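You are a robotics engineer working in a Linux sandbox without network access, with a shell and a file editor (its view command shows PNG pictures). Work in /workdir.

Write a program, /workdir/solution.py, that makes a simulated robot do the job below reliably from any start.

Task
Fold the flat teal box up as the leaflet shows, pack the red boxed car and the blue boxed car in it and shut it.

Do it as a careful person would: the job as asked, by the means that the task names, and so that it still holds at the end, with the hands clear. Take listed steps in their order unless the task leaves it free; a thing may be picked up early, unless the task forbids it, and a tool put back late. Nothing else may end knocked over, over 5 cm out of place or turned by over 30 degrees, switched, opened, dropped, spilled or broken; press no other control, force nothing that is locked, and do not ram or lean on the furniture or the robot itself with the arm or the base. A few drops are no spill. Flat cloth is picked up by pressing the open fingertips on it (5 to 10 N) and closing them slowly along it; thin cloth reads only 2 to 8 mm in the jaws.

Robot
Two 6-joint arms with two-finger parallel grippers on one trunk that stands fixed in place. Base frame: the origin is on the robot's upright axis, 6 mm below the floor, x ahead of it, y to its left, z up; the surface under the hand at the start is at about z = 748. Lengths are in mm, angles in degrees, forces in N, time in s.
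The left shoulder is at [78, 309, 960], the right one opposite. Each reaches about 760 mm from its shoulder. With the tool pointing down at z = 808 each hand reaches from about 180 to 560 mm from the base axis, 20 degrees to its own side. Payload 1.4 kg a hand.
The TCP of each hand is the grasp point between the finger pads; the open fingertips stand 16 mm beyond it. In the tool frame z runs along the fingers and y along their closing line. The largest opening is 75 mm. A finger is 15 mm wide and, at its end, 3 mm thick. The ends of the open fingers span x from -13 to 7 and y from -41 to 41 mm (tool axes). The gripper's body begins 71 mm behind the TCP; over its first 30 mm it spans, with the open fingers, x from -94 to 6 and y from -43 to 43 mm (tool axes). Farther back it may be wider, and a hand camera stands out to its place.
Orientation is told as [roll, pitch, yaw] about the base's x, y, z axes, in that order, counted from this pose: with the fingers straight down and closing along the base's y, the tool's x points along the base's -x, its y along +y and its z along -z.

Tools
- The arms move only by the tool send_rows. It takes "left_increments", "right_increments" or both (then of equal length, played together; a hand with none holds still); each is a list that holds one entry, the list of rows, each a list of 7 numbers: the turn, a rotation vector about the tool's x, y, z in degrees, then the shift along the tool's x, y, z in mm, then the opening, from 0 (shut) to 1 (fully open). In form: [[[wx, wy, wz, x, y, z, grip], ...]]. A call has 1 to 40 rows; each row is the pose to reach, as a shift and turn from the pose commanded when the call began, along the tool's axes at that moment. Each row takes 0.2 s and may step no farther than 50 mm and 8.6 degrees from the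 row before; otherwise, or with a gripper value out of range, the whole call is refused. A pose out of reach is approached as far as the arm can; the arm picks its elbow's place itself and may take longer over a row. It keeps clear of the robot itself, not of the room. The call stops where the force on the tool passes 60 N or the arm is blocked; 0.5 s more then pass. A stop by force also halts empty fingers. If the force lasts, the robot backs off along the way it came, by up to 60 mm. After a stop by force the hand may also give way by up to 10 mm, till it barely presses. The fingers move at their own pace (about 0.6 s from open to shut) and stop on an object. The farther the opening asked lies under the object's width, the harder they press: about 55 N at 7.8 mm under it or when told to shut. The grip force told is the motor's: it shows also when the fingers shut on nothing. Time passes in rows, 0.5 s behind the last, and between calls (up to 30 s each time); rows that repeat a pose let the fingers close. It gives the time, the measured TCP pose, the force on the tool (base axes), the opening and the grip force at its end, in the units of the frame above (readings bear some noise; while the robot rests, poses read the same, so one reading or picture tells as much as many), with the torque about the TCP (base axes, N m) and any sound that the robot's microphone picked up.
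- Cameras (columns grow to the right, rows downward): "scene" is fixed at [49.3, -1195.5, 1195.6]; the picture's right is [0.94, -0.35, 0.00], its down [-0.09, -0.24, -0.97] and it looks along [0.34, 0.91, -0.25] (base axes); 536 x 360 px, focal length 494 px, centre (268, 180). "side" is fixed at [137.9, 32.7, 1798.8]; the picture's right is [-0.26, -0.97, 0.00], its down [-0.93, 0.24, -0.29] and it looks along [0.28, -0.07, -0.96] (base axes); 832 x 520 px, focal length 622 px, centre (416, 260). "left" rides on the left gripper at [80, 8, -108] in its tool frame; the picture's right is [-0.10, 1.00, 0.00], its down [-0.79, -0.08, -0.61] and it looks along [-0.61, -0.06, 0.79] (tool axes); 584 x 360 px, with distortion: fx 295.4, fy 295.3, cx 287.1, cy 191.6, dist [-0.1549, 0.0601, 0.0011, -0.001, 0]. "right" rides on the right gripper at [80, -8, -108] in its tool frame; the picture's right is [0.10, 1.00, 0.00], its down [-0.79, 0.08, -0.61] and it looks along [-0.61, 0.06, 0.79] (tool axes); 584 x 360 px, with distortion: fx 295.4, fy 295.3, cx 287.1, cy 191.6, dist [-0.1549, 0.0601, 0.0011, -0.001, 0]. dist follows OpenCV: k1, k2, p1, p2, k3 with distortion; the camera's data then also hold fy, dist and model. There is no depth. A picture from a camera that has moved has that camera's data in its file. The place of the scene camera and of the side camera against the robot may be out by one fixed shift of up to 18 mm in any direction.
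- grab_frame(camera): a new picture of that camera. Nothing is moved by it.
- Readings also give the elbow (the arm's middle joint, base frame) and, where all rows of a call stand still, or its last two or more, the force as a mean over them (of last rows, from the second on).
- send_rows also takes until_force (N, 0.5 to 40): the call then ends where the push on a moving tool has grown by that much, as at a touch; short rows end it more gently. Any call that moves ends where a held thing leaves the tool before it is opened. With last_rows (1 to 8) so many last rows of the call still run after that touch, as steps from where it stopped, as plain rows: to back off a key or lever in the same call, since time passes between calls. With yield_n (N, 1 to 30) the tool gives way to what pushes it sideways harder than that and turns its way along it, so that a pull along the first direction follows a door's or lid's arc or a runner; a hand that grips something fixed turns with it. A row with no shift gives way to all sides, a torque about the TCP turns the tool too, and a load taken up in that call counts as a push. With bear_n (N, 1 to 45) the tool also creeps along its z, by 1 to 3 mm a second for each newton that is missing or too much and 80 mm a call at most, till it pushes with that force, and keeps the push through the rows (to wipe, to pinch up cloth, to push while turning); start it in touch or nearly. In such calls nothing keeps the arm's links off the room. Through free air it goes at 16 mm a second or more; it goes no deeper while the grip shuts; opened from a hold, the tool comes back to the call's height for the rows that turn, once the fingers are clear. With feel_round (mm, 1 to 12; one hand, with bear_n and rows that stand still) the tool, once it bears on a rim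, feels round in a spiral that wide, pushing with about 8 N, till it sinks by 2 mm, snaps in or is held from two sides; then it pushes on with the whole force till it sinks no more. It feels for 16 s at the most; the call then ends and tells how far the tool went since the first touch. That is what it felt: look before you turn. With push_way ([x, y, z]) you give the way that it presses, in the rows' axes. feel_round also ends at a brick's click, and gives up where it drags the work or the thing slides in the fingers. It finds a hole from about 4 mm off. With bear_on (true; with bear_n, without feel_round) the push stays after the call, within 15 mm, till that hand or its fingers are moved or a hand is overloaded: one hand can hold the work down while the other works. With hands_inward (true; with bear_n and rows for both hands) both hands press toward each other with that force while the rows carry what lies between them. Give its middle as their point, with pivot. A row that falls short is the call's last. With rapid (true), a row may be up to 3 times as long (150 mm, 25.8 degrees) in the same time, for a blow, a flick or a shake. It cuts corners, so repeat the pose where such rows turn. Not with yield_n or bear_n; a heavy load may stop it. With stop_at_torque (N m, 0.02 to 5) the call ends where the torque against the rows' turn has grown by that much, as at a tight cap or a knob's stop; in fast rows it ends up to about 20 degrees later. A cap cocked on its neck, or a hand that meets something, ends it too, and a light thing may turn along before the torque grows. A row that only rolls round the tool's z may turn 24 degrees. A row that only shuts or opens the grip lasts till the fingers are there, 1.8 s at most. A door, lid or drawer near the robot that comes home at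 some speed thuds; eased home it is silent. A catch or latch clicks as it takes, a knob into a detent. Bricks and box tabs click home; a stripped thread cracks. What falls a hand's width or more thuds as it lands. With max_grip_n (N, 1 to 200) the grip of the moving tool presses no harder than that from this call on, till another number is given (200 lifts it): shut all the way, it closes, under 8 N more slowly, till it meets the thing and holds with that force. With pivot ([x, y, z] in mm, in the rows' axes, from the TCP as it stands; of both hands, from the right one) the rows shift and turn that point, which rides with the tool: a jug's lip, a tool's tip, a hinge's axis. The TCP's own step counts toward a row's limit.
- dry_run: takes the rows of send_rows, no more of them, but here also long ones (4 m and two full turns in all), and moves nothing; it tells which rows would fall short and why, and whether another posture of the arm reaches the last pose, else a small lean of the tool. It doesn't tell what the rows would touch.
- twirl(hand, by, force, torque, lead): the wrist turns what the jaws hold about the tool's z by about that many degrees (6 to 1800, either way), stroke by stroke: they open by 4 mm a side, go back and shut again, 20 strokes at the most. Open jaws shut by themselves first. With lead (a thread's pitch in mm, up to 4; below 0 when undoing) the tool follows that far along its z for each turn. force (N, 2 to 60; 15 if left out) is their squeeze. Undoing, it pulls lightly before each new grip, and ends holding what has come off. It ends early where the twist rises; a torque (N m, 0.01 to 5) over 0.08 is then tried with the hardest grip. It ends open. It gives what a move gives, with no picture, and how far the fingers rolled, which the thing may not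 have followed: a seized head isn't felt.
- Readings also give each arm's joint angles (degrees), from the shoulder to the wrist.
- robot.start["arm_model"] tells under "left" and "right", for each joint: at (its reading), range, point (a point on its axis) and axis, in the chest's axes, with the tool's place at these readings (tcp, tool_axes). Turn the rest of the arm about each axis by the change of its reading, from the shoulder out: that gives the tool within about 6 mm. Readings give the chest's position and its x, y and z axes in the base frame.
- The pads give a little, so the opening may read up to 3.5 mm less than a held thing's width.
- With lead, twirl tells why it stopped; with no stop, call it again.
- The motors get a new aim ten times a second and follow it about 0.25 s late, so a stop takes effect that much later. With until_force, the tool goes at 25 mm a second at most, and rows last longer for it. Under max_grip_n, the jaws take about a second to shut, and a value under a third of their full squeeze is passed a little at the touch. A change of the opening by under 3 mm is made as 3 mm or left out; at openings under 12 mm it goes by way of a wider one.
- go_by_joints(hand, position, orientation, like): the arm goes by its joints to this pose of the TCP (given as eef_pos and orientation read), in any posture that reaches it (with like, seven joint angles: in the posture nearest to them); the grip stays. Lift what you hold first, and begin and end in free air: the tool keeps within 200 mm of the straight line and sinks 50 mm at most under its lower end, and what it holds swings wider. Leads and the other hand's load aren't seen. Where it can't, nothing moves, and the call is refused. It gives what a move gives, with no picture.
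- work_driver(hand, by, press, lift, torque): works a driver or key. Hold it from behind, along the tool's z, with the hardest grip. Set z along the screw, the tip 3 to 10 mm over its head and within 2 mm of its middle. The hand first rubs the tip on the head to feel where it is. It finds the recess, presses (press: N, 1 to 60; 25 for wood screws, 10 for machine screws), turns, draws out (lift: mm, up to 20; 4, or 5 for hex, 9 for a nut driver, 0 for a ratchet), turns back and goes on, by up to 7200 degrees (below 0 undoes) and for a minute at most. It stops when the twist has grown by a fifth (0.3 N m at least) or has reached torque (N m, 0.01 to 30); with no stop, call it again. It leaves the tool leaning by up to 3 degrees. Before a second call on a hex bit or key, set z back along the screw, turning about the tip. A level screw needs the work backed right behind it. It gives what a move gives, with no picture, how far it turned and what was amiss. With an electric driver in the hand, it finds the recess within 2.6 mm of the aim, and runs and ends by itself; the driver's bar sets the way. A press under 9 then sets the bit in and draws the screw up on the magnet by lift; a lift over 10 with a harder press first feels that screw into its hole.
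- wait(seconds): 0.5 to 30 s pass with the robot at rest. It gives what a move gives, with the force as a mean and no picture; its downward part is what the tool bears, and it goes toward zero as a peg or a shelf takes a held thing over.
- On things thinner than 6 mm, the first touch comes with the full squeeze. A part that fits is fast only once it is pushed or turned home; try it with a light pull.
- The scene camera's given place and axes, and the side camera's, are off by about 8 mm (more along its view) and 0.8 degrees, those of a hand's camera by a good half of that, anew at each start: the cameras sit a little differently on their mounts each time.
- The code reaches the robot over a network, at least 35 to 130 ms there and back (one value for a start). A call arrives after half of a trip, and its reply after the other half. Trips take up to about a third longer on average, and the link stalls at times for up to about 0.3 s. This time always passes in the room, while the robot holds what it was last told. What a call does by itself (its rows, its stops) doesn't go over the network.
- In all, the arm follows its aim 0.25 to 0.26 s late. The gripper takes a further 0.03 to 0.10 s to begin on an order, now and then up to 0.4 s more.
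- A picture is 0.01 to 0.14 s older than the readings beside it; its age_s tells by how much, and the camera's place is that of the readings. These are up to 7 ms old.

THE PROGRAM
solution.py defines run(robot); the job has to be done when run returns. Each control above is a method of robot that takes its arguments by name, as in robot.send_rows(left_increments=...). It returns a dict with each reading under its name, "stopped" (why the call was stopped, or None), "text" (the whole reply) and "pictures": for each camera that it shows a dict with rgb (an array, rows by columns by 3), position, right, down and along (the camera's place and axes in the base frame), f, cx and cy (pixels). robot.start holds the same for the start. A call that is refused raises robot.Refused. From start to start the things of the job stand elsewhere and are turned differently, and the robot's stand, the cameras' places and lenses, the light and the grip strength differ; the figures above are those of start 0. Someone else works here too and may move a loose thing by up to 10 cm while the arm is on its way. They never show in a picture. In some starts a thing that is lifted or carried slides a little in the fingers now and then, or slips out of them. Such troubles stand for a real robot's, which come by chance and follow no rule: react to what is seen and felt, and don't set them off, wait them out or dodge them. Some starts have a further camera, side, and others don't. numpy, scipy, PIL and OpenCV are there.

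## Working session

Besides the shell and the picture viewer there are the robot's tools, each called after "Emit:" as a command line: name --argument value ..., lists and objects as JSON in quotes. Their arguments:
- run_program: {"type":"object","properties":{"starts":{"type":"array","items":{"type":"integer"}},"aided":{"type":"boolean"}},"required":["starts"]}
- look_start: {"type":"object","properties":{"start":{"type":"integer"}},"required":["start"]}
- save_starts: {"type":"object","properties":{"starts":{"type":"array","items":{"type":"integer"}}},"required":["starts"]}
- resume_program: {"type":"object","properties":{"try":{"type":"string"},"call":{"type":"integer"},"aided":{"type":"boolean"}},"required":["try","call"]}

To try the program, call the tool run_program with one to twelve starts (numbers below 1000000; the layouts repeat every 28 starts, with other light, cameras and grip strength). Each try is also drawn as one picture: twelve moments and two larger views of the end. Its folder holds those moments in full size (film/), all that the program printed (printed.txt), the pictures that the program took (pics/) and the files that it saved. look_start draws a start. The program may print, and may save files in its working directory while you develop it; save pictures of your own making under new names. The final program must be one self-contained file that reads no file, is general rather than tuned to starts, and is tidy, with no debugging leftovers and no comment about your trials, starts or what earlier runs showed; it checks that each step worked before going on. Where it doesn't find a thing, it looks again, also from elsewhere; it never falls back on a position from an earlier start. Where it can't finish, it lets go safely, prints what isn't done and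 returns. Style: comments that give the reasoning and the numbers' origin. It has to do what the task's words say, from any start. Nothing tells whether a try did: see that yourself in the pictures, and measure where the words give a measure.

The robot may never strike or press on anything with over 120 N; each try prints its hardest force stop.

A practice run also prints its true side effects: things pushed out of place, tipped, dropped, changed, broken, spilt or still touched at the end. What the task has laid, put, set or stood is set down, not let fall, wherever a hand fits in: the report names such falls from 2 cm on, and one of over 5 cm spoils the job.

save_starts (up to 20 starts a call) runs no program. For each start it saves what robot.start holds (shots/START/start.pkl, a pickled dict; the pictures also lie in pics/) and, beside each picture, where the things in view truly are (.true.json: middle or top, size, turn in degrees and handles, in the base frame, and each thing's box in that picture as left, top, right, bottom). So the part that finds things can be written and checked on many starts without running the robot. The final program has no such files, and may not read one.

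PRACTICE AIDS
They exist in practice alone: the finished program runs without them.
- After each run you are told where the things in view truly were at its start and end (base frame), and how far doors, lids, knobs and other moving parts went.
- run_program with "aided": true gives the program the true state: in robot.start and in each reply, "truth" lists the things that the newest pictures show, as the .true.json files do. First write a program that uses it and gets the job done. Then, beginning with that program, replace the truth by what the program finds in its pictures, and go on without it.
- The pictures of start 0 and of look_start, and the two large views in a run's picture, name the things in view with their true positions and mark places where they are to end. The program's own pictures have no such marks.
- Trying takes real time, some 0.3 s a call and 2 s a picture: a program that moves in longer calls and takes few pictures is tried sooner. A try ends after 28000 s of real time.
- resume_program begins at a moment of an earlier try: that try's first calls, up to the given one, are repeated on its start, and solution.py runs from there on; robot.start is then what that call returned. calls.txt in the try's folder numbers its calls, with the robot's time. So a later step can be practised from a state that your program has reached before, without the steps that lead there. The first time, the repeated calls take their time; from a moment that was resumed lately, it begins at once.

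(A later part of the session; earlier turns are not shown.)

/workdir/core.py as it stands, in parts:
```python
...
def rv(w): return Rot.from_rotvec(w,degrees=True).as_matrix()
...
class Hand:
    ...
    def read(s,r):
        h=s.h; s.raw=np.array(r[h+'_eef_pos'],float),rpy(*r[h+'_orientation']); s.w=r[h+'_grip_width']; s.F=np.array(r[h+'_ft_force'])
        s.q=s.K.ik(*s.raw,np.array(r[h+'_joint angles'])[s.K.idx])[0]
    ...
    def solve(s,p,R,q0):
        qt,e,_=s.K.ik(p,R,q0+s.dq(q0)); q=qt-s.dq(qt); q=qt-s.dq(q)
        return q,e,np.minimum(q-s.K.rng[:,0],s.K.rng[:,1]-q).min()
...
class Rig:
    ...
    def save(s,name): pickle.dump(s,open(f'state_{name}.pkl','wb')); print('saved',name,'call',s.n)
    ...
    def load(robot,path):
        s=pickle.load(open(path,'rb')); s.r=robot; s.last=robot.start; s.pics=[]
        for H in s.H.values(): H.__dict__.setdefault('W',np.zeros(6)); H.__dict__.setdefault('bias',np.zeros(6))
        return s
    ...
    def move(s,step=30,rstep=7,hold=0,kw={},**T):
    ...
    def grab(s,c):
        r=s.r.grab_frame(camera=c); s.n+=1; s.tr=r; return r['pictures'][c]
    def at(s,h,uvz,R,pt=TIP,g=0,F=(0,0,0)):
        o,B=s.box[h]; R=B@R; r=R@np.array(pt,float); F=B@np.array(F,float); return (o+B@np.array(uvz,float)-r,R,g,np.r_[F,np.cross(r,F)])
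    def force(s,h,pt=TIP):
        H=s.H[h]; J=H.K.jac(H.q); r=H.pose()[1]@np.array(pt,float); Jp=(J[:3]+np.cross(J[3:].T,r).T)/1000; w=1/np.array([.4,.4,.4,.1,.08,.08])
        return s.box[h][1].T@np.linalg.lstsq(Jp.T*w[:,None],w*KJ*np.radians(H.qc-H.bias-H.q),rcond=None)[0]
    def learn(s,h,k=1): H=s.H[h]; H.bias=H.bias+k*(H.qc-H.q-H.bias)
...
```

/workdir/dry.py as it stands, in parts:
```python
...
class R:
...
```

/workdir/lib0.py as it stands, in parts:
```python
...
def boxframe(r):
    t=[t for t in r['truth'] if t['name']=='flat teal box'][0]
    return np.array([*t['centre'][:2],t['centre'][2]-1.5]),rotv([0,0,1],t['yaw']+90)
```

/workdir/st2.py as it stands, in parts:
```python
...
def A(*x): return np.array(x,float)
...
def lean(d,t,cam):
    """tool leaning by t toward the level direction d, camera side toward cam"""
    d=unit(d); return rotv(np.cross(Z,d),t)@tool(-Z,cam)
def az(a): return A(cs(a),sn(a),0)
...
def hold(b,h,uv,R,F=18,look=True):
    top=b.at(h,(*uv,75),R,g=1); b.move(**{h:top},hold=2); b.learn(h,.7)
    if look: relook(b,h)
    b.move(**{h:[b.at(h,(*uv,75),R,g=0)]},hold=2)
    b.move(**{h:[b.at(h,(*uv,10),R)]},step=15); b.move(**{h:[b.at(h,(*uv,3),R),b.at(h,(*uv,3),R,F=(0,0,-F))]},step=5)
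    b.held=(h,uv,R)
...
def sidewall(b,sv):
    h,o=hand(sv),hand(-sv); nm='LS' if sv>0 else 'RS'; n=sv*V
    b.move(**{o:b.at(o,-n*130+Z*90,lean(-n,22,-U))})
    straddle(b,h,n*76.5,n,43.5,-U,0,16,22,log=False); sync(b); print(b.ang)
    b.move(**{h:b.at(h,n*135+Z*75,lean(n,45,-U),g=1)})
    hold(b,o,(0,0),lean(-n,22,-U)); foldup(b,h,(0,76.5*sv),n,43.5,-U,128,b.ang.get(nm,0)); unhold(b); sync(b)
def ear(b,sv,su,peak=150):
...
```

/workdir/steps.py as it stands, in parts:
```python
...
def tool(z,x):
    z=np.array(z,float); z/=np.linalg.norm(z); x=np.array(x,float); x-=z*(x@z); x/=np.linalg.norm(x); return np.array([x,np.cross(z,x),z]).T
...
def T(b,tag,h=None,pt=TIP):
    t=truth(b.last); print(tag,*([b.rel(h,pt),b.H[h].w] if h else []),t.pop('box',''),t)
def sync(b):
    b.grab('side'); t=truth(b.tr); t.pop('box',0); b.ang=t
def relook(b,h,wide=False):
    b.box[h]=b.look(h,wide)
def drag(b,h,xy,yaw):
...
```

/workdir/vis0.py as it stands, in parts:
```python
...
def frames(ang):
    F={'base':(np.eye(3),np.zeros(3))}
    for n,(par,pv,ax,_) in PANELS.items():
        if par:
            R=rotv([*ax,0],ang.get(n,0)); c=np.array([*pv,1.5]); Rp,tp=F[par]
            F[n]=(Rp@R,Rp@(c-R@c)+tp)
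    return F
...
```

Emit:
resume_program --try "013_start6" --call 68 --aided true

```text
start 6: the program crashed; ended at 279 s after 87 calls; force stops 0; side effects: none; picture: runs/020_start6/film.png
truly, at the start (base frame, mm): flat teal box middle [438.0, -33.0, 737.0], turned -83.0 degrees; boxed car middle [379.0, 178.0, 750.0], turned -63.0 degrees; flat teal box inside top [440.0, -33.0, 738.0], turned -83.0 degrees; boxed car middle [303.0, -311.0, 751.0], turned -69.0 degrees; carburetor middle [279.0, -494.0, 747.0], turned -96.0 degrees; block battery middle [338.0, 425.0, 745.0], turned -96.0 degrees; knurled top nut middle [337.0, 501.0, 746.0], turned 174.0 degrees; battery cover middle [329.0, 346.0, 747.0], turned -96.0 degrees; crank pulley middle [293.0, -415.0, 744.0], turned -96.0 degrees; square mast middle [473.0, 370.0, 815.0], turned -96.0 degrees; white lamp pod middle [344.0, 591.0, 747.0], turned -96.0 degrees; finned valve cover middle [388.0, -506.0, 745.0], turned -96.0 degrees; intake manifold middle [402.0, -427.0, 746.0], turned -96.0 degrees; start tree base middle [487.0, 539.0, 754.0], turned -96.0 degrees; model engine leaflet middle [551.0, -656.0, 868.0], turned -96.0 degrees
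truly, at the end (base frame, mm): flat teal box middle [359.0, -9.0, 737.0], turned -90.0 degrees; boxed car middle [375.0, 170.0, 750.0], turned -53.0 degrees; flat teal box inside top [361.0, -9.0, 738.0], turned -90.0 degrees; boxed car middle [303.0, -311.0, 751.0], turned -69.0 degrees; flat teal box right front ear middle [289.0, -70.0, 768.0], turned to 79.9 degrees (shut 90.0, open 0.0); flat teal box left side middle [360.0, 89.0, 740.0], turned to 9.9 degrees (shut 90.0, open 0.0); flat teal box back wall middle [450.0, -9.0, 737.0], turned to -0.0 degrees (shut 90.0, open 0.0); flat teal box left back ear middle [450.0, 89.0, 740.0], turned to 0.1 degrees (shut 90.0, open 0.0); flat teal box right side middle [359.0, -95.0, 756.0], turned to 64.0 degrees (shut 90.0, open 0.0); flat teal box front wall middle [269.0, -8.0, 737.0], turned to 0.1 degrees (shut 90.0, open 0.0); flat teal box wall top middle [244.0, -8.0, 737.0], turned to -0.0 degrees (shut 90.0, open 0.0); flat teal box inner wall middle [219.0, -8.0, 737.0], turned to -0.0 degrees (shut 90.0, open 0.0); flat teal box right back ear middle [449.0, -95.0, 756.0], turned to 0.1 degrees (shut 90.0, open 0.0); flat teal box left front ear middle [267.0, 89.0, 740.0], turned to 0.0 degrees (shut 90.0, open 0.0); flat teal box lid middle [536.0, -9.0, 737.0], turned to -0.0 degrees (shut 90.0, open 0.0); flat teal box left lid wing middle [539.0, 79.0, 737.0], turned to 0.0 degrees (shut 90.0, open 0.0)
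truly, parts that move: flat teal box front wall turns from 90 (shut) to 0 (open) degrees: 0 at the start, 0 to 0.1 on the way, 0.1 at the end; flat teal box left side turns from 90 (shut) to 0 (open) degrees: 0 at the start, 0 to 31.1 on the way, 9.9 at the end; flat teal box back wall turns from 90 (shut) to 0 (open) degrees: -0 at the start, -0 to -0 on the way, -0 at the end; flat teal box right side turns from 90 (shut) to 0 (open) degrees: 0 at the start, 0 to 127.1 on the way, 64 at the end; flat teal box wall top turns from 90 (shut) to 0 (open) degrees: 0 at the start, 0 to 0 on the way, -0 at the end; flat teal box left front ear turns from 90 (shut) to 0 (open) degrees: 0 at the start, 0 to 0 on the way, 0 at the end; flat teal box right front ear turns from 90 (shut) to 0 (open) degrees: 0 at the start, 0 to 152.7 on the way, 79.9 at the end; flat teal box inner wall turns from 90 (shut) to 0 (open) degrees: 0 at the start, 0 to 0 on the way, -0 at the end
  0.6 -93.2  34.1] 0.0 [358.0, -9.0, 737.0, 0.0, 0] {'RS': 68.3}
at 90 [-1.4 -0.9] [  0. -80.  34.] [ -0.5 -79.2  32.5] 0.0 [358.0, -9.0, 737.0, 0.0, 0] {'RS': 91.7}
at 128 [2.3 0.2] [  0.  -59.2  29.3] [ -0.3 -60.4  27.1] 0.0 [358.0, -9.0, 737.0, 0.0, 0] {'RS': 127.1}
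free [359.0, -9.0, 737.0, 0.0, 0] {'RS': 70.0}
look left 132 133 d [-0.5  1.5 -0.3] [0.8 0.  0.2]
{'LS': 9.9, 'RS': 69.9}
look right 121 124 d [-0.7  0.2 -0.6] [ 0.5 -0.3 -0.1]
look left 168 205 d [ 0.8  3.2 -1.1] [-0.3 -0.2 -0.3]
under [ -3.7 107.6  16.1] 0.0 [359.0, -4.0, 737.0, 0.0, 0] {'LS': 9.9, 'RS': 69.8}
at 50 [ 0.6 -2.4] [  0.  100.1  24.1] [ 0.6 98.8 23.7] 0.0 [359.0, -4.0, 737.0, 0.0, 0] {'LS': 9.9, 'RS': 69.8}
at 90 [ 1.5 -4.1] [ 0. 80. 34.] [ 0.7 78.5 34.3] 0.0 [359.0, -4.0, 737.0, 0.0, 0] {'LS': 9.9, 'RS': 69.8}
at 128 [ 0.1 -5.2] [ 0.  59.2 29.3] [-3.3 60.5 26.9] 0.0 [359.0, -4.0, 737.0, 0.0, 0] {'LS': 9.9, 'RS': 69.8}
free [359.0, -4.0, 737.0, 0.0, 0] {'RS': 69.8, 'LS': 9.9}
saved sides call 138
look right 202 214 d [-1.1  4.   1.4] [-0.6  0.3 -0.2]
look left 118 119 d [-0.6  0.7  1.2] [ 0.1  0.1 -0.3]
ear 90 [-72.7 -50.8  36. ] [-66.5 -53.2  39.5] 0.0 [359.0, -8.0, 737.0, 0.0, 0] {'RFE': 93.0, 'LS': 9.9, 'RS': 85.3}
ear 150 [-38.8 -60.6  32.4] [-37.4 -72.   33.3] 0.0 [360.0, -8.0, 737.0, 0.0, 0] {'RFE': 152.7, 'RS': 67.8, 'LS': 9.9}
ear [-0.5  0.4 -1.6] [-40.2 -60.3  33.1] 0.0 [360.0, -8.0, 737.0, 0.0, 0] {'RFE': 137.5, 'RS': 64.7, 'LS': 9.9}
free [360.0, -8.0, 737.0, 0.0, 0] {'LS': 9.9, 'RFE': 79.9, 'RS': 64.0}
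Traceback (most recent call last):
  File "solution.py", line 9, in run
    ear(b,-1,-1); ear(b,1,-1); b.save('ears'); b.grab('scene')
                  ~~~^^^^^^^^
  File "/workdir/st2.py", line 57, in ear
    b.move(**{h:b.at(h,p0+up*70,R,g=1)},hold=2); b.learn(h,.7); relook(b,h)
    ~~~~~~^^^^^^^^^^^^^^^^^^^^^^^^^^^^^^^^^^^^^
  File "/workdir/core.py", line 80, in move
    s.play(P,**kw)
    ~~~~~~^^^^^^^^
  File "/workdir/core.py", line 57, in play
    if e>1 or m<1: raise RuntimeError(f'reach {h} {p} {torpy(R)} {q} {e} {m}')
                   ^^^^^^^^^^^^^^^^^^^^^^^^^^^^^^^^^^^^^^^^^^^^^^^^^^^^^^^^^^^
RuntimeError: reach left [276.8 184.1 723.3] [ -1.3 -80.  -89.9] [ -10.2   60.   126.1   47.6   14.4 -146.3] 0.031072059764739188 -28.27043506021792
```

```bash
cd /workdir && cat runs/020_start6/printed.txt | head -20 | cut -c1-160; cat runs/020_start6/calls.txt | tail -100 | cut -c1-100 | awk 'NR%4==0'
```

```text
look right 151 153 d [-0.1 -0.  -0.6] [-0.3  0.2 -0.1]
{'RS': 10.3}
look left 141 142 d [-1.2 -4.5 -1. ] [-0.6  0.2 -0.4]
look right 181 214 d [ 0.6 -0.5 -0.8] [ 0.3 -0.1  0.1]
under [   0.3 -118.     1.2] 0.0 [358.0, -9.0, 737.0, 0.0, 0] {'RS': 10.1}
at 50 [-1.8  2.4] [   0.  -100.1   24.1] [  0.6 -93.2  34.1] 0.0 [358.0, -9.0, 737.0, 0.0, 0] {'RS': 68.3}
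at 90 [-1.4 -0.9] [  0. -80.  34.] [ -0.5 -79.2  32.5] 0.0 [358.0, -9.0, 737.0, 0.0, 0] {'RS': 91.7}
at 128 [2.3 0.2] [  0.  -59.2  29.3] [ -0.3 -60.4  27.1] 0.0 [358.0, -9.0, 737.0, 0.0, 0] {'RS': 127.1}
free [359.0, -9.0, 737.0, 0.0, 0] {'RS': 70.0}
look left 132 133 d [-0.5  1.5 -0.3] [0.8 0.  0.2]
{'LS': 9.9, 'RS': 69.9}
look right 121 124 d [-0.7  0.2 -0.6] [ 0.5 -0.3 -0.1]
look left 168 205 d [ 0.8  3.2 -1.1] [-0.3 -0.2 -0.3]
under [ -3.7 107.6  16.1] 0.0 [359.0, -4.0, 737.0, 0.0, 0] {'LS': 9.9, 'RS': 69.8}
at 50 [ 0.6 -2.4] [  0.  100.1  24.1] [ 0.6 98.8 23.7] 0.0 [359.0, -4.0, 737.0, 0.0, 0] {'LS': 9.9, 'RS': 69.8}
at 90 [ 1.5 -4.1] [ 0. 80. 34.] [ 0.7 78.5 34.3] 0.0 [359.0, -4.0, 737.0, 0.0, 0] {'LS': 9.9, 'RS': 69.8}
at 128 [ 0.1 -5.2] [ 0.  59.2 29.3] [-3.3 60.5 26.9] 0.0 [359.0, -4.0, 737.0, 0.0, 0] {'LS': 9.9, 'RS': 69.8}
free [359.0, -4.0, 737.0, 0.0, 0] {'RS': 69.8, 'LS': 9.9}
saved sides call 138
look right 202 214 d [-1.1  4.   1.4] [-0.6  0.3 -0.2]
59 112.4 s send_rows
63 123.9 s send_rows
67 130.9 s grab_frame
71 135.1 s send_rows
75 146.0 s send_rows
79 154.6 s send_rows
83 159.4 s send_rows
87 164.6 s send_rows
91 172.3 s send_rows
95 177.8 s send_rows
99 182.9 s send_rows
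103 189.2 s send_rows
107 195.7 s send_rows
111 206.5 s send_rows
115 214.6 s send_rows
119 220.2 s send_rows
123 225.2 s send_rows
127 232.7 s send_rows
131 239.1 s send_rows
135 245.3 s send_rows
139 253.3 s send_rows
143 256.8 s send_rows
147 264.1 s send_rows
151 271.9 s send_rows
155 279.1 s grab_frame
```

View /workdir/runs/020_start6/film.png

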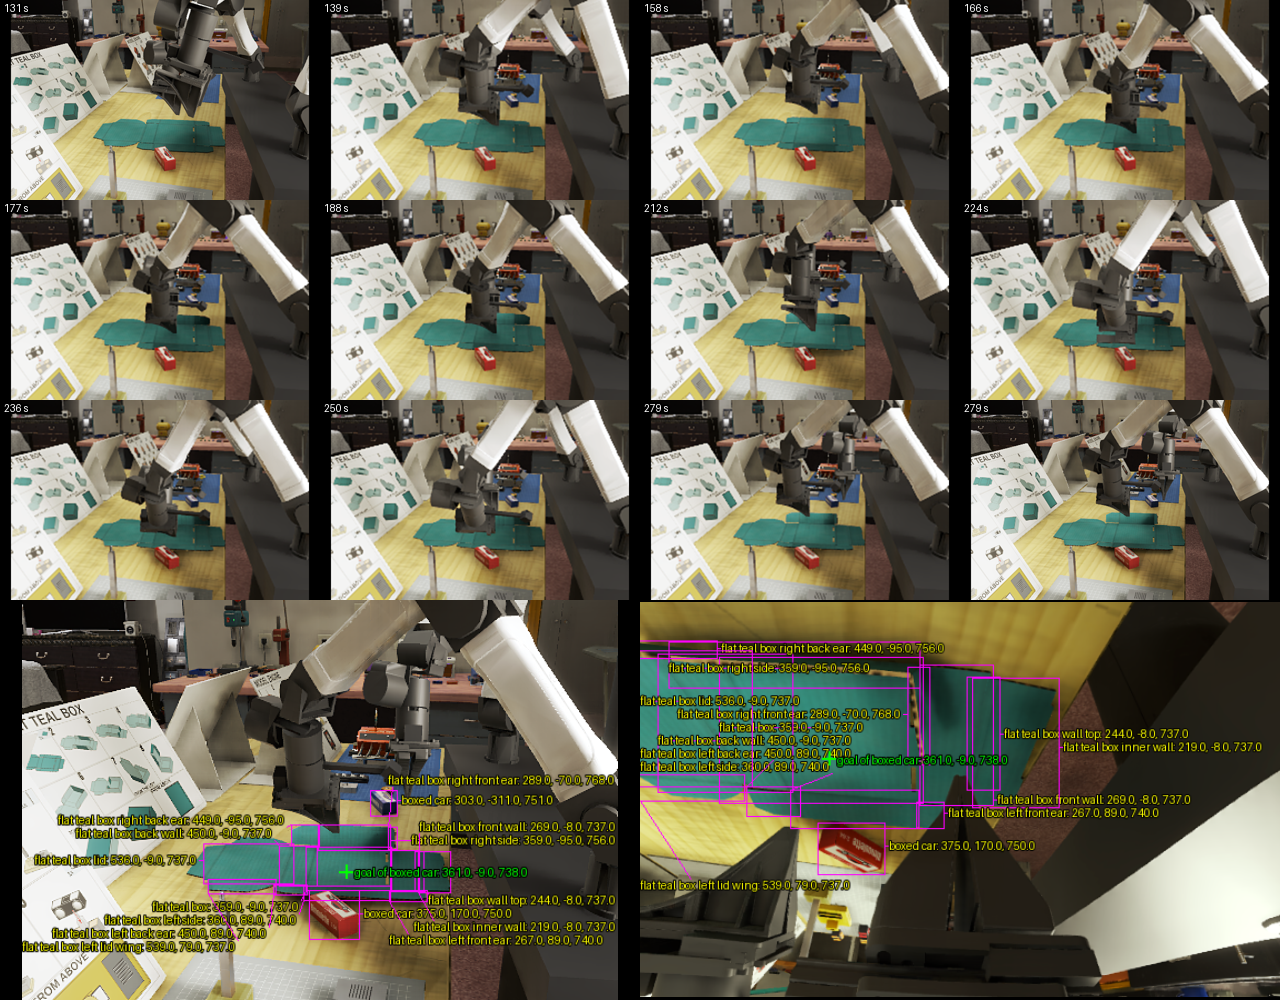

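```bash
cd /workdir && cat >> st2.py <<'EOF'
def truecar(b,h,which):
    """car pose in this hand's frame, from the truth (development only)"""
    b.grab('side'); cars=sorted([t for t in b.tr['truth'] if t['name']=='boxed car'],key=lambda t:-t['centre'][1]); t=cars[which]
    o,B=boxframe(b.tr); o2,B2=b.box[h]; return B.T@(A(*t['centre'])-o),t['yaw']-np.degrees(np.arctan2(B[1,0],B[0,0])),t['size']
def movecar(b,h,c,yaw,c2,yaw2,lift=8):
    H=b.H[h]; best=None
    for k in (0,180):
        for k2 in (0,180):
            d=(yaw2+k2-yaw-k+180)%360-180
            if abs(d)>90: continue
            R1,R2=tool(-Z,az(yaw+k)),tool(-Z,az(yaw2+k2)); m=min(H.solve(*b.at(h,(*p[:2],8),R)[:2],H.qc)[2] for p,R in((c,R1),(c2,R2)))
            if best is None or m>best[0]: best=(m,R1,R2)
    _,R1,R2=best; P=lambda p,z,R,g:b.at(h,(*p[:2],z),R,g=g)
    b.move(**{h:P(c,70,R1,1)},hold=2); b.learn(h,.7); b.move(**{h:P(c,8,R1,1)},step=15); b.move(**{h:P(c,8,R1,0)},hold=5,kw=dict(max_grip_n=9)); print('car w',H.w)
    b.move(**{h:[P(c,8+lift,R1,0),P(c2,8+lift,R2,0)]},step=15); print('car w',H.w,b.force(h)); b.move(**{h:P(c2,6,R2,0)},step=4,hold=1); b.move(**{h:P(c2,7,R2,.85)},hold=2); b.move(**{h:P(c2,80,R2,.85)})
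def tipup(b,h,sv,ang=9):
    w='LS' if sv>0 else 'RS'; ph=b.ang[w]; n=sv*V; R=lean(n,90-ph,-U); Rp,tp=frames(b.ang)[w]; p=Rp@A(-30,sv*(76.5+18),1.5)+tp; up=-R[:,2]
    b.move(**{h:b.at(h,p+up*65,R,g=1)},hold=2); b.learn(h,.7); relook(b,h,True)
    b.move(**{h:[b.at(h,p+up*40,R,g=.4),b.at(h,p,R,g=.4)]},step=12); b.move(**{h:b.at(h,p,R)},hold=5,kw=dict(max_grip_n=20)); T(b,'pinched',h)
    Q=rv([0,ang,0]); c=A(69,0,0); return (p,R),(c+Q@(p-c),Q@R)
def front1(b):
    RB=lean(V,52,-U); lo=(0,39,16); side=1 if (RB@V)[2]<0 else -1; lo=(0,side*37.5,16)
    P=lambda p,R=RB,F=(0,0,0):b.at('left',p,R,lo,1,F)
    b.move(left=P((-140,105,75)),hold=2); b.learn('left',.7); relook(b,'left',True)
    (p,R),(p2,R2)=tipup(b,'right',-1); b.move(right=b.at('right',p2,R2,F=1*Z),step=6,rstep=3,hold=1); T(b,'tipped','right')
    b.move(left=[P((-140,95,8)),P((-140,56,6))],step=10,hold=1); T(b,'under','left',lo)
    b.move(right=b.at('right',p+(p2-p)*.4,R),step=4,hold=1); b.move(right=b.at('right',p+(p2-p)*.4,R,g=.4),hold=2); b.move(right=b.at('right',p-R[:,2]*65,R,g=.4),step=15); T(b,'let go')
    hold(b,'right',(12,-12),lean(A(1,-.7,0),27,-V+U*0),look=False); T(b,'held')
    for a in ((25,8,5),(42,17,12),(58,25,20),(72,32,27),(84,38,32)):
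        Rp,tp=frames(dict(zip(('FW','WT','IW'),a)))['IW']; t=Rp@A(-146,52,-6)+tp
        b.move(left=P(t,F=Rp[:,2]*2),step=8,hold=1); T(b,f'{a} {t}','left',lo)
    for a in ((58,25,20),(25,8,5)):
        Rp,tp=frames(dict(zip(('FW','WT','IW'),a)))['IW']; t=Rp@A(-146,52,-6)+tp; b.move(left=P(t),step=10)
    b.move(left=[P(t+A(0,50,0)),P(t+A(0,60,60))],step=15); T(b,'free')
EOF
cat > solution.py <<'EOF'
import sys; sys.path.insert(0,'/workdir')
from st2 import *
def run(robot):
    b=Rig.load(robot,'/workdir/runs/013_start6/state_near.pkl'); sync(b); dry=type(robot).__name__=='R'
    if dry:
        b.ang={'LS':65,'RS':65}
        for h in b.H: b.box[h]=(A(330,0,b.box[h][0][2]),np.eye(3))
    else:
        c,yaw,size=truecar(b,'left',0); movecar(b,'left',c,yaw,(125,225),0)
    sidewall(b,-1); sidewall(b,1); b.save('sides')
    ear(b,-1,-1); ear(b,1,-1); b.save('ears')
    b.move(left=b.at('left',(0,150,100),lean(V,20,-U)))
    drag(b,'right',(345,30),-40); b.box['left']=b.box['right']; b.save('p1'); 
    if dry: front1(b)
EOF
python3 dry.py
```

```text
(11, 61) right k2/13 tip[-107.  -92.   20.] q[ 47.  11. 148.   2.  72. -41.] e0 m27 shelf10 hands93 table86
(14, 90, 84) right k6/7 tip[-30. -84.  18.] q[ 47.  22. 142.  -6.  88.  86.] e0 m32 shelf-16 hands169 table69
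(14, 90) right k0/4 tip[-29. -84.  23.] q[ 45.  22. 142.  -5.  84.  85.] e0 m33 shelf-15 hands171 table70
(14, 92) right k2/3 tip[-28. -84.  24.] q[ 46.  21. 142.  -5.  88.  86.] e0 m32 shelf-16 hands127 table76
(14, 93, 14) right k4/15 tip[-14. -72.  76.] q[ 40.  17. 129.  13.  75.  47.] e0 m46 shelf2 hands111 table124
(14, 99) left k8/9 tip[-140.   89.  124.] q[  5.  40.  94.  86.  49. -56.] e0 m2 shelf107 hands109 table136
dry done
```

```bash
cd /workdir && sed -i 's/p=Rp@A(-30,sv\*(76.5+18),1.5)+tp/p=Rp@A(5,sv*(76.5+18),1.5)+tp/; s/P(t+A(0,60,60))/P(t+A(0,50,30))/' st2.py && sed -i 's/(345,30),-40/(368,35),-45/' solution.py && python3 dry.py
```

```text
(11, 61) right k2/13 tip[-107.  -92.   20.] q[ 47.  11. 148.   2.  72. -41.] e0 m27 shelf10 hands93 table86
(14, 89) left k8/10 tip[-140.   82.  105.] q[  5.  51.  80.  93.  51. -60.] e0 m-5 shelf137 hands74 table117
(14, 90, 84) right k4/7 tip[  5. -93.  36.] q[ 40.  20. 139.  -0.  87.  84.] e0 m34 shelf8 hands195 table88
(14, 91) left k0/12 tip[-140.   80.   95.] q[  5.  52.  81.  91.  51. -60.] e0 m-3 shelf136 hands198 table108
(14, 92) right k2/5 tip[   6. -101.   55.] q[ 40.  15. 140.   4.  87.  84.] e0 m34 shelf9 hands157 table106
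(14, 96) left k2/4 tip[-49.  29.  98.] q[ 18.  60.  63.  90.  44. -47.] e0 m-2 shelf164 hands21 table111
(14, 98) left k0/5 tip[-58.  29.  99.] q[ 17.  58.  67.  89.  45. -47.] e0 m-1 shelf158 hands28 table112
(14, 99) left k5/6 tip[-140.   79.   94.] q[  6.  52.  81.  91.  51. -60.] e0 m-3 shelf135 hands88 table106
dry done
```

```bash
cd /workdir && sed -i 's/RB=lean(V,52,-U)/RB=lean(az(120),52,az(210))/; s/p=Rp@A(5,sv/p=Rp@A(15,sv/' st2.py && python3 dry.py
```

```text
(11, 61) right k2/13 tip[-107.  -92.   20.] q[ 47.  11. 148.   2.  72. -41.] e0 m27 shelf10 hands93 table86
dry done
```

Emit:
resume_program --try "013_start6" --call 68 --aided true

```text
start 6: the program crashed; ended at 361 s after 130 calls; force stops 0; side effects: none; picture: runs/021_start6/film.png
truly, at the start (base frame, mm): flat teal box middle [438.0, -33.0, 737.0], turned -83.0 degrees; boxed car middle [379.0, 178.0, 750.0], turned -63.0 degrees; flat teal box inside top [440.0, -33.0, 738.0], turned -83.0 degrees; boxed car middle [303.0, -311.0, 751.0], turned -69.0 degrees; carburetor middle [279.0, -494.0, 747.0], turned -96.0 degrees; block battery middle [338.0, 425.0, 745.0], turned -96.0 degrees; knurled top nut middle [337.0, 501.0, 746.0], turned 174.0 degrees; battery cover middle [329.0, 346.0, 747.0], turned -96.0 degrees; crank pulley middle [293.0, -415.0, 744.0], turned -96.0 degrees; square mast middle [473.0, 370.0, 815.0], turned -96.0 degrees; white lamp pod middle [344.0, 591.0, 747.0], turned -96.0 degrees; finned valve cover middle [388.0, -506.0, 745.0], turned -96.0 degrees; intake manifold middle [402.0, -427.0, 746.0], turned -96.0 degrees; start tree base middle [487.0, 539.0, 754.0], turned -96.0 degrees; model engine leaflet middle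 [551.0, -656.0, 868.0], turned -96.0 degrees
truly, at the end (base frame, mm): flat teal box middle [379.0, 81.0, 737.0], turned -101.0 degrees; boxed car middle [487.0, 216.0, 750.0], turned 0.0 degrees; flat teal box inside top [381.0, 81.0, 738.0], turned -101.0 degrees; boxed car middle [303.0, -311.0, 751.0], turned -69.0 degrees; flat teal box right side middle [361.0, -11.0, 750.0], turned to 39.2 degrees (shut 90.0, open 0.0); flat teal box left front ear middle [324.0, 157.0, 769.0], turned to 81.5 degrees (shut 90.0, open 0.0); flat teal box right front ear middle [295.0, 20.0, 771.0], turned to 80.0 degrees (shut 90.0, open 0.0); flat teal box left side middle [397.0, 166.0, 756.0], turned to 60.2 degrees (shut 90.0, open 0.0); flat teal box right back ear middle [450.0, -28.0, 750.0], turned to 0.1 degrees (shut 90.0, open 0.0); flat teal box front wall middle [290.0, 99.0, 737.0], turned to 0.4 degrees (shut 90.0, open 0.0); flat teal box wall top middle [266.0, 104.0, 737.0], turned to 0.0 degrees (shut 90.0, open 0.0); flat teal box left back ear middle [485.0, 149.0, 755.0], turned to 0.1 degrees (shut 90.0, open 0.0); flat teal box inner wall middle [242.0, 108.0, 737.0], turned to -0.0 degrees (shut 90.0, open 0.0); flat teal box back wall middle [468.0, 63.0, 737.0], turned to -0.0 degrees (shut 90.0, open 0.0); flat teal box right lid wing middle [538.0, -41.0, 737.0], turned to 1.4 degrees (shut 90.0, open 0.0); battery cover middle [329.0, 346.0, 747.0], turned -96.0 degrees
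truly, parts that move: flat teal box front wall turns from 90 (shut) to 0 (open) degrees: 0 at the start, 0 to 1.6 on the way, 0.4 at the end; flat teal box left side turns from 90 (shut) to 0 (open) degrees: 0 at the start, 0 to 121.1 on the way, 60.2 at the end; flat teal box back wall turns from 90 (shut) to 0 (open) degrees: -0 at the start, -0 to 0.5 on the way, -0 at the end; flat teal box right side turns from 90 (shut) to 0 (open) degrees: 0 at the start, 0 to 127.6 on the way, 39.2 at the end; flat teal box wall top turns from 90 (shut) to 0 (open) degrees: 0 at the start, 0 to 0 on the way, 0 at the end; flat teal box left front ear turns from 90 (shut) to 0 (open) degrees: 0 at the start, 0 to 157.3 on the way, 81.5 at the end; flat teal box right front ear turns from 90 (shut) to 0 (open) degrees: 0 at the start, 0 to 155 on the way, 80 at the end; flat teal box inner wall turns from 90 (shut) to 0 (open) degrees: 0 at the start, 0 to 0 on the way, -0 at the end
.0, 0.0, 0] {'RS': 71.0, 'LS': 66.7}
saved sides call 148
look right 202 207 d [0.6 4.8 1.6] [-0.9  0.3 -0.6]
look left 107 109 d [ 1.6 -0.1 -0. ] [-0.4  0.4 -0.4]
ear 90 [-72.7 -50.1  35.4] [-68.  -51.7  38.2] 0.2 [359.0, -3.0, 737.0, 0.0, 0] {'RFE': 92.8, 'LS': 66.7, 'RS': 87.0}
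ear 150 [-38.8 -60.   32.1] [-38.3 -69.5  32.8] 0.2 [359.0, -3.0, 737.0, 0.0, 0] {'RFE': 155.0, 'RS': 68.6, 'LS': 66.7}
ear [ 0.2 -0.1 -2.4] [-40.1 -60.8  32.5] 0.2 [359.0, -3.0, 737.0, 0.0, 0] {'RFE': 142.5, 'RS': 64.8, 'LS': 66.7}
free [359.0, -3.0, 737.0, 0.0, 0] {'LS': 66.7, 'RFE': 80.4, 'RS': 64.6}
look left 200 231 d [-2.9 -3.8  3.5] [ 0.  -0.5  0.3]
look right 108 110 d [ 2.  -3.1 -1.4] [ 0.9 -0.2  0.1]
ear 90 [-72.7  52.7  37.3] [-68.2  55.7  38.5] 0.2 [359.0, -3.0, 737.0, 0.0, 0] {'LFE': 92.3, 'RS': 64.6, 'LS': 83.0, 'RFE': 80.4}
ear 150 [-38.8  62.3  33.2] [-38.4  74.6  33.1] 0.2 [359.0, -3.0, 737.0, 0.0, 0] {'LFE': 157.3, 'LS': 61.9, 'RS': 64.6, 'RFE': 80.4}
ear [-0.7 -0.6 -1.6] [-39.8  61.4  34.2] 0.2 [359.0, -3.0, 737.0, 0.0, 0] {'LFE': 138.8, 'LS': 61.2, 'RS': 64.6, 'RFE': 80.4}
free [360.0, -3.0, 737.0, 0.0, 0] {'RS': 64.6, 'LFE': 81.8, 'RFE': 80.4, 'LS': 60.2}
saved ears call 183
 drag [11.3 26.6 -0. ]
 drag [-17.3 -19.7  -0. ]
 drag [-15.6 -16.7  -0. ]
look right 47 207 d [ 54.6 -54.7   2.5] [ 24.4  20.4 -10.8]
 drag [-13.6   0.3  -0. ]
 drag [-10.1  -2.5  -0. ]
 drag [-5.9 -3.9 -0. ]
look right 26 146 d [-90.7   7.6  43.8] [42.9 13.8  3.8]
Traceback (most recent call last):
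  File "solution.py", line 13, in run
    drag(b,'right',(368,35),-45); b.box['left']=b.box['right']; b.save('p1');
    ~~~~^^^^^^^^^^^^^^^^^^^^^^^^
  File "/workdir/steps.py", line 17, in drag
    b.move(**{h:b.at(h,(0,0,50),R,g=1)},hold=1); b.move(**{h:[b.at(h,(0,0,3),R,g=1),b.at(h,(0,0,3),R,g=1,F=F)]},step=12)
    ~~~~~~^^^^^^^^^^^^^^^^^^^^^^^^^^^^^^^^^^^^^
  File "/workdir/core.py", line 80, in move
    s.play(P,**kw)
    ~~~~~~^^^^^^^^
  File "/workdir/core.py", line 57, in play
    if e>1 or m<1: raise RuntimeError(f'reach {h} {p} {torpy(R)} {q} {e} {m}')
                   ^^^^^^^^^^^^^^^^^^^^^^^^^^^^^^^^^^^^^^^^^^^^^^^^^^^^^^^^^^^
RuntimeError: reach right [292.9  20.1 824.7] [ 73.4  28.2 -31. ] [ 37.5  54.2 151.5 -96.1  60.6 110.9] 0.02007301912215962 -8.109280892567568
```

View /workdir/runs/021_start6/film.png

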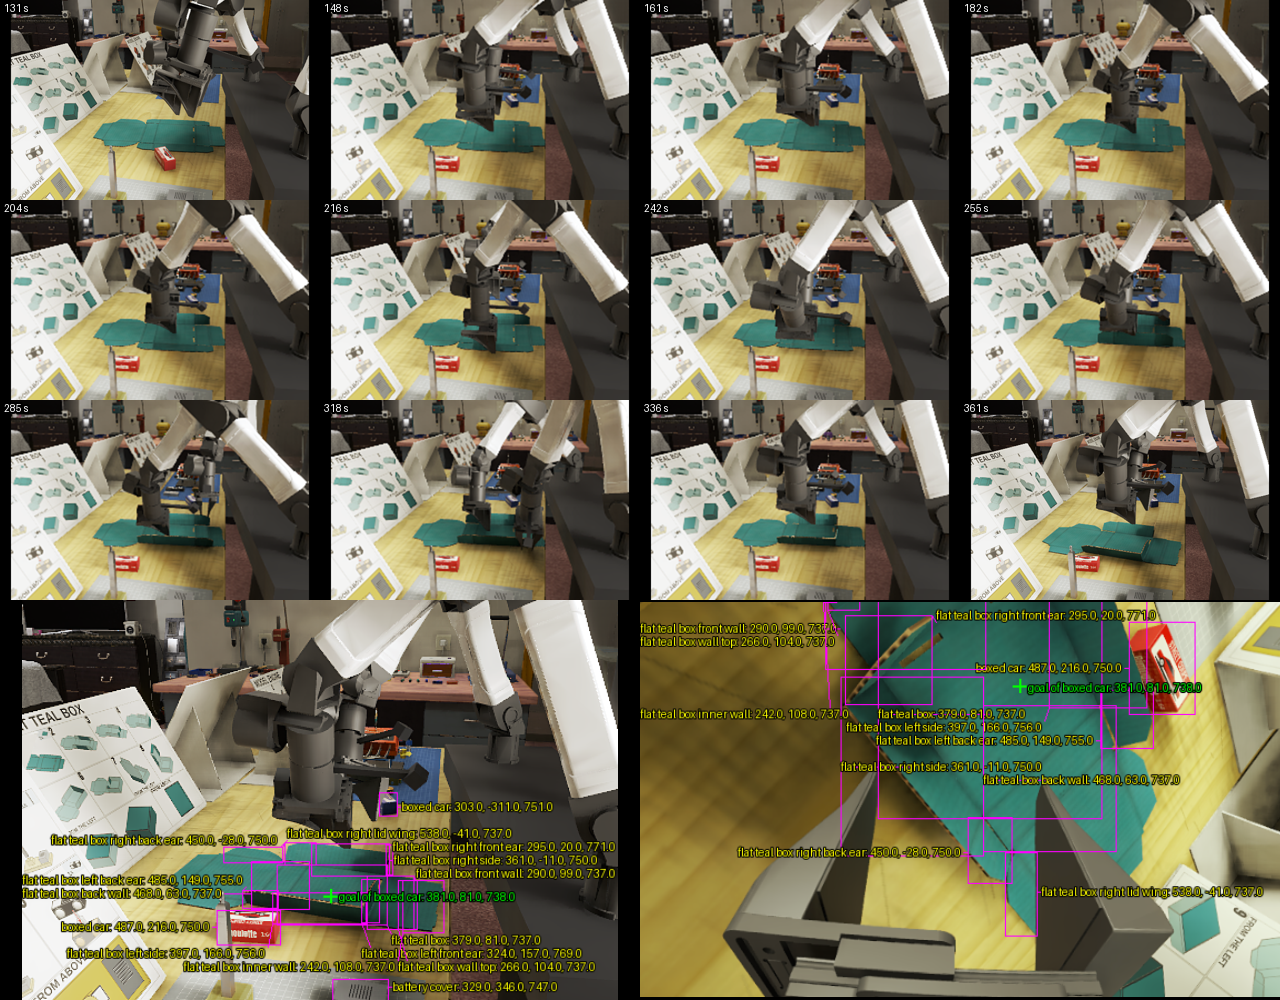

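```bash
cd /workdir; head -32 runs/021_start6/printed.txt | cut -c1-150; ls runs/021_start6/pics | tail -8; ls runs/021_start6/film
```

```text
car w 32.8
car w 32.8 [-0.2 -0.1  1. ]
look right 153 153 d [-0.5  0.  -0.2] [-0.3  0.2 -0.2]
{'RS': 10.3}
look left 137 137 d [-1.  -3.6 -1.2] [-0.4  0.3 -0.3]
look right 180 212 d [ 1.1  0.4 -1.3] [ 0.3 -0.1  0.3]
under [   0.3 -118.1    1.1] 0.0 [358.0, -8.0, 737.0, 0.0, 0] {'RS': 10.4}
at 50 [-1.8  2.3] [   0.  -100.1   24.1] [  0.5 -93.1  33.5] 0.0 [358.0, -8.0, 737.0, 0.0, 0] {'RS': 69.0}
at 90 [-0.3 -1.7] [  0. -80.  34.] [ -0.5 -79.5  31.7] 0.0 [359.0, -8.0, 737.0, 0.0, 0] {'RS': 91.8}
at 128 [ 2.7 -1.3] [  0.  -59.2  29.3] [ -0.  -60.4  27.1] 0.0 [359.0, -8.0, 737.0, 0.0, 0] {'RS': 127.6}
free [359.0, -8.0, 737.0, 0.0, 0] {'RS': 71.1}
look left 134 135 d [-0.7  2.  -0.4] [ 0.6 -0.   0.4]
{'LS': 10.8, 'RS': 71.1}
look right 123 123 d [-1.2  0.3 -0.9] [ 0.8 -0.3 -0.1]
look left 166 201 d [ 1.2  4.2 -0.9] [-0.3 -0.3 -0.5]
under [  0.6 116.7   0.6] 0.0 [359.0, -2.0, 737.0, 0.0, 0] {'LS': 10.8, 'RS': 71.0}
at 50 [-1.3  2. ] [  0.  100.1  24.1] [ 0.5 94.5 31.7] 0.0 [359.0, -2.0, 737.0, 0.0, 0] {'LS': 63.4, 'RS': 71.0}
at 90 [-2.3 -1.7] [ 0. 80. 34.] [ 0.2 79.1 32.4] 0.0 [359.0, -2.0, 737.0, 0.0, 0] {'LS': 89.8, 'RS': 71.0}
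at 128 [2.  0.2] [ 0.  59.2 29.3] [ 0.1 62.  26.9] 0.0 [359.0, -2.0, 737.0, 0.0, 0] {'LS': 121.1, 'RS': 71.0}
free [359.0, -2.0, 737.0, 0.0, 0] {'RS': 71.0, 'LS': 66.7}
saved sides call 148
look right 202 207 d [0.6 4.8 1.6] [-0.9  0.3 -0.6]
look left 107 109 d [ 1.6 -0.1 -0. ] [-0.4  0.4 -0.4]
ear 90 [-72.7 -50.1  35.4] [-68.  -51.7  38.2] 0.2 [359.0, -3.0, 737.0, 0.0, 0] {'RFE': 92.8, 'LS': 66.7, 'RS': 87.0}
ear 150 [-38.8 -60.   32.1] [-38.3 -69.5  32.8] 0.2 [359.0, -3.0, 737.0, 0.0, 0] {'RFE': 155.0, 'RS': 68.6, 'LS': 66.7}
ear [ 0.2 -0.1 -2.4] [-40.1 -60.8  32.5] 0.2 [359.0, -3.0, 737.0, 0.0, 0] {'RFE': 142.5, 'RS': 64.8, 'LS': 66.7}
free [359.0, -3.0, 737.0, 0.0, 0] {'LS': 66.7, 'RFE': 80.4, 'RS': 64.6}
look left 200 231 d [-2.9 -3.8  3.5] [ 0.  -0.5  0.3]
look right 108 110 d [ 2.  -3.1 -1.4] [ 0.9 -0.2  0.1]
ear 90 [-72.7  52.7  37.3] [-68.2  55.7  38.5] 0.2 [359.0, -3.0, 737.0, 0.0, 0] {'LFE': 92.3, 'RS': 64.6, 'LS': 83.0, 'RFE': 80.4}
ear 150 [-38.8  62.3  33.2] [-38.4  74.6  33.1] 0.2 [359.0, -3.0, 737.0, 0.0, 0] {'LFE': 157.3, 'LS': 61.9, 'RS': 64.6, 'RFE': 80.4}
ear [-0.7 -0.6 -1.6] [-39.8  61.4  34.2] 0.2 [359.0, -3.0, 737.0, 0.0, 0] {'LFE': 138.8, 'LS': 61.2, 'RS': 64.6, 'RFE': 80.4}
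206_right.json
206_right.png
220_side.json
220_side.png
229_right.json
229_right.png
237_right.json
237_right.png
00_131s.png
01_148s.png
02_161s.png
03_182s.png
04_204s.png
05_216s.png
06_242s.png
07_255s.png
08_285s.png
09_318s.png
10_336s.png
11_361s.png
```

```bash
cd /workdir && python3 - <<'EOF'
s=open('st2.py').read()
i=s.index('def tipup')
s=s[:i]+'''def pinchside(b,h,sv,u=15):
    w='LS' if sv>0 else 'RS'; ph=b.ang[w]; n=sv*V; R=lean(n,90-ph,-U); Rp,tp=frames(b.ang)[w]; p=Rp@A(u,sv*(76.5+18),1.5)+tp; up=-R[:,2]
    b.move(**{h:b.at(h,p+up*65,R,g=1)},hold=2); b.learn(h,.7); relook(b,h,True)
    b.move(**{h:[b.at(h,p+up*40,R,g=.4),b.at(h,p,R,g=.4)]},step=12); b.move(**{h:b.at(h,p,R)},hold=5,kw=dict(max_grip_n=20)); T(b,'pinched',h)
    return p,R
def carry(b,h,p,R,xy,yaw):
    o,B=b.box[h]; y0=np.degrees(np.arctan2(B[1,0],B[0,0])); path=[]
    for t in np.linspace(0,1,6)[1:]:
        b.box[h]=(o+t*(A(*xy,o[2])-o),rv([0,0,t*(yaw-y0)])@B); path.append(b.at(h,p,R))
    b.move(**{h:path},step=8,rstep=3,hold=2); T(b,'carried',h)
    for k in b.box: b.box[k]=b.box[h]
CH=('FW','WT','IW')
def front1(b):
    RB=lean(az(120),52,az(210)); side=1 if (RB@V)[2]<0 else -1; lo=(0,side*37.5,16)
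    P=lambda p,R=RB,F=(0,0,0):b.at('left',p,R,lo,1,F)
    b.move(left=b.at('left',(0,150,110),lean(V,20,-U)))
    p,R=pinchside(b,'right',-1); carry(b,'right',p,R,(368,35),-45)
    b.move(left=P((-140,105,65)),hold=2); b.learn('left',.7); relook(b,'left',True); b.save('p1')
    Q=lambda a:b.at('right',A(69,0,0)+rv([0,a,0])@(p-A(69,0,0)),rv([0,a,0])@R)
    b.move(right=Q(10),step=6,rstep=3,hold=1); T(b,'tipped','right')
    b.move(left=[P((-140,95,8)),P((-140,56,6))],step=10,hold=1); T(b,'under','left',lo)
    b.move(right=Q(4),step=4,rstep=2,hold=1); b.move(right=(*Q(4)[:2],.4),hold=2); b.move(right=b.at('right',p-R[:,2]*65,R,g=.4),step=15); T(b,'let go')
    hold(b,'right',(12,-12),lean(A(1,-.7,0),27,-V+U*0),look=False); T(b,'held')
    for a in ((25,8,5),(42,17,12),(58,25,20),(72,32,27),(84,38,32)):
        Rp,tp=frames(dict(zip(CH,a)))['IW']; t=Rp@A(-146,52,-6)+tp
        b.move(left=P(t,F=Rp[:,2]*2),step=8,hold=1); T(b,f'{a} {t}','left',lo)
    for a in ((58,25,20),(25,8,5)):
        Rp,tp=frames(dict(zip(CH,a)))['IW']; t=Rp@A(-146,52,-6)+tp; b.move(left=P(t),step=10)
    b.move(left=[P(t+A(0,50,0)),P(t+A(0,50,30))],step=15); T(b,'free')
'''
open('st2.py','w').write(s)
EOF
cat > solution.py <<'EOF'
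import sys; sys.path.insert(0,'/workdir')
from st2 import *
def run(robot):
    b=Rig.load(robot,'/workdir/runs/021_start6/state_ears.pkl'); sync(b); dry=type(robot).__name__=='R'
    front1(b); b.save('f1')
EOF
python3 dry.py
```

```text
dry done
```

Emit:
resume_program --try "021_start6" --call 183 --aided true

```text
start 6: the program ran to its end; ended at 382 s after 26 calls; force stops 0; side effects: car box is still touched; picture: runs/022_start6/film.png
truly, at the start (base frame, mm): flat teal box middle [438.0, -33.0, 737.0], turned -83.0 degrees; boxed car middle [379.0, 178.0, 750.0], turned -63.0 degrees; flat teal box inside top [440.0, -33.0, 738.0], turned -83.0 degrees; boxed car middle [303.0, -311.0, 751.0], turned -69.0 degrees; carburetor middle [279.0, -494.0, 747.0], turned -96.0 degrees; block battery middle [338.0, 425.0, 745.0], turned -96.0 degrees; knurled top nut middle [337.0, 501.0, 746.0], turned 174.0 degrees; battery cover middle [329.0, 346.0, 747.0], turned -96.0 degrees; crank pulley middle [293.0, -415.0, 744.0], turned -96.0 degrees; square mast middle [473.0, 370.0, 815.0], turned -96.0 degrees; white lamp pod middle [344.0, 591.0, 747.0], turned -96.0 degrees; finned valve cover middle [388.0, -506.0, 745.0], turned -96.0 degrees; intake manifold middle [402.0, -427.0, 746.0], turned -96.0 degrees; start tree base middle [487.0, 539.0, 754.0], turned -96.0 degrees; model engine leaflet middle [551.0, -656.0, 868.0], turned -96.0 degrees
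truly, at the end (base frame, mm): flat teal box middle [357.0, 39.0, 737.0], turned -133.0 degrees; boxed car middle [487.0, 216.0, 750.0], turned 0.0 degrees; flat teal box inside top [358.0, 38.0, 738.0], turned -133.0 degrees; boxed car middle [303.0, -311.0, 751.0], turned -69.0 degrees; flat teal box right side middle [298.0, -25.0, 756.0], turned to 62.4 degrees (shut 90.0, open 0.0); flat teal box back wall middle [423.0, -23.0, 737.0], turned to 0.0 degrees (shut 90.0, open 0.0); flat teal box left front ear middle [349.0, 134.0, 769.0], turned to 81.8 degrees (shut 90.0, open 0.0); flat teal box right back ear middle [364.0, -86.0, 756.0], turned to 0.4 degrees (shut 90.0, open 0.0); flat teal box right front ear middle [262.0, 41.0, 768.0], turned to 80.4 degrees (shut 90.0, open 0.0); flat teal box inner wall middle [274.0, 116.0, 793.0], turned to 1.4 degrees (shut 90.0, open 0.0); flat teal box front wall middle [296.0, 95.0, 754.0], turned to 50.8 degrees (shut 90.0, open 0.0); flat teal box left side middle [416.0, 103.0, 755.0], turned to 59.1 degrees (shut 90.0, open 0.0); flat teal box wall top middle [284.0, 106.0, 773.0], turned to 1.4 degrees (shut 90.0, open 0.0); flat teal box left back ear middle [482.0, 42.0, 755.0], turned to 0.3 degrees (shut 90.0, open 0.0); flat teal box lid middle [486.0, -81.0, 737.0], turned to -0.0 degrees (shut 90.0, open 0.0); flat teal box right lid wing middle [428.0, -147.0, 737.0], turned to 0.1 degrees (shut 90.0, open 0.0)
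truly, parts that move: flat teal box front wall turns from 90 (shut) to 0 (open) degrees: 0 at the start, 0 to 101.4 on the way, 50.8 at the end; flat teal box left side turns from 90 (shut) to 0 (open) degrees: 0 at the start, 0 to 121.1 on the way, 59.1 at the end; flat teal box back wall turns from 90 (shut) to 0 (open) degrees: -0 at the start, -0 to 4.9 on the way, 0 at the end; flat teal box right side turns from 90 (shut) to 0 (open) degrees: 0 at the start, 0 to 127.6 on the way, 62.4 at the end; flat teal box wall top turns from 90 (shut) to 0 (open) degrees: 0 at the start, 0 to 8.9 on the way, 1.4 at the end; flat teal box left front ear turns from 90 (shut) to 0 (open) degrees: 0 at the start, 0 to 157.3 on the way, 81.8 at the end; flat teal box right front ear turns from 90 (shut) to 0 (open) degrees: 0 at the start, 0 to 155 on the way, 80.4 at the end; flat teal box inner wall turns from 90 (shut) to 0 (open) degrees: 0 at the start, 0 to 5.7 on the way, 1.4 at the end
look right 107 146 d [-3.3 11.4 -2.2] [-2.4 -1.5 -3.5]
pinched [ 15.1 -86.8  22.4] 2.5 [363.0, 7.0, 737.0, -2.0, 0] {'RS': 65.5, 'RFE': 80.4, 'LS': 60.2, 'LFE': 81.8}
carried [ 17.8 -79.2  22.2] 2.5 [361.0, 38.0, 737.0, -42.0, 1] {'RS': 64.1, 'RFE': 80.3, 'LFE': 81.8, 'BW': 0.5, 'LS': 60.2}
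look left 236 286 d [7.1 7.2 2.1] [1.5 1.8 2.9]
saved p1 call 192
tipped [ 22.6 -79.2  33.7] 2.5 [362.0, 38.0, 750.0, -43.0, 9] {'RS': 63.7, 'RFE': 80.3, 'LFE': 81.8, 'BW': 4.9, 'LS': 60.2, 'LID': 3.8}
under [-142.1   56.4    4.9] 74.5 [362.0, 38.0, 750.0, -43.0, 9] {'RS': 63.7, 'LFE': 81.8, 'RFE': 80.3, 'RBE': 0.5, 'BW': 4.9, 'LS': 60.2, 'LID': 3.8}
let go [360.0, 37.0, 743.0, -43.0, 4] {'LFE': 81.8, 'FW': 1.4, 'RS': 64.5, 'RFE': 80.3, 'LS': 60.2, 'BW': 3.4, 'LID': 1.1}
held [357.0, 39.0, 737.0, -43.0, 0] {'IW': 3.4, 'WT': 4.2, 'LFE': 81.6, 'RS': 64.5, 'FW': 9.0, 'RFE': 80.2, 'LS': 60.2}
(25, 8, 5) [-139.7   52.    34.2] [-133.6   58.1   30.4] 74.7 [357.0, 39.0, 737.0, -43.0, 0] {'IW': 3.3, 'RS': 64.5, 'LFE': 81.6, 'WT': 4.3, 'FW': 32.1, 'RFE': 80.2, 'LS': 60.2}
(42, 17, 12) [-120.4   52.    59.4] [-115.3   59.2   54.3] 74.7 [357.0, 39.0, 737.0, -43.0, 0] {'IW': 3.3, 'RS': 64.5, 'LFE': 81.6, 'WT': 4.2, 'FW': 56.5, 'RFE': 80.2, 'LS': 60.2}
(58, 25, 20) [-93.8  52.   72.9] [-92.2  59.9  67.5] 74.7 [357.0, 39.0, 737.0, -43.0, 0] {'IW': 3.3, 'RS': 64.5, 'LFE': 82.3, 'WT': 4.2, 'FW': 76.9, 'RFE': 83.1, 'LS': 60.2}
(72, 32, 27) [-68.4  52.   74.4] [-70.2  57.2  70.3] 74.5 [357.0, 39.0, 737.0, -43.0, 0] {'IW': 3.3, 'RS': 64.5, 'LFE': 97.6, 'WT': 4.6, 'FW': 94.0, 'RFE': 98.7, 'LS': 60.2}
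(84, 38, 32) [-48.7  52.   68.7] [-59.3  51.2  65.4] 74.5 [357.0, 39.0, 737.0, -43.0, 0] {'IW': 5.7, 'RS': 63.0, 'WT': 8.9, 'LFE': 115.3, 'RFE': 120.6, 'FW': 101.4, 'LS': 59.5}
free [357.0, 39.0, 737.0, -43.0, 0] {'RS': 62.4, 'LFE': 81.8, 'RFE': 80.4, 'IW': 1.4, 'FW': 50.8, 'LS': 59.1, 'WT': 1.4}
saved f1 call 209
```

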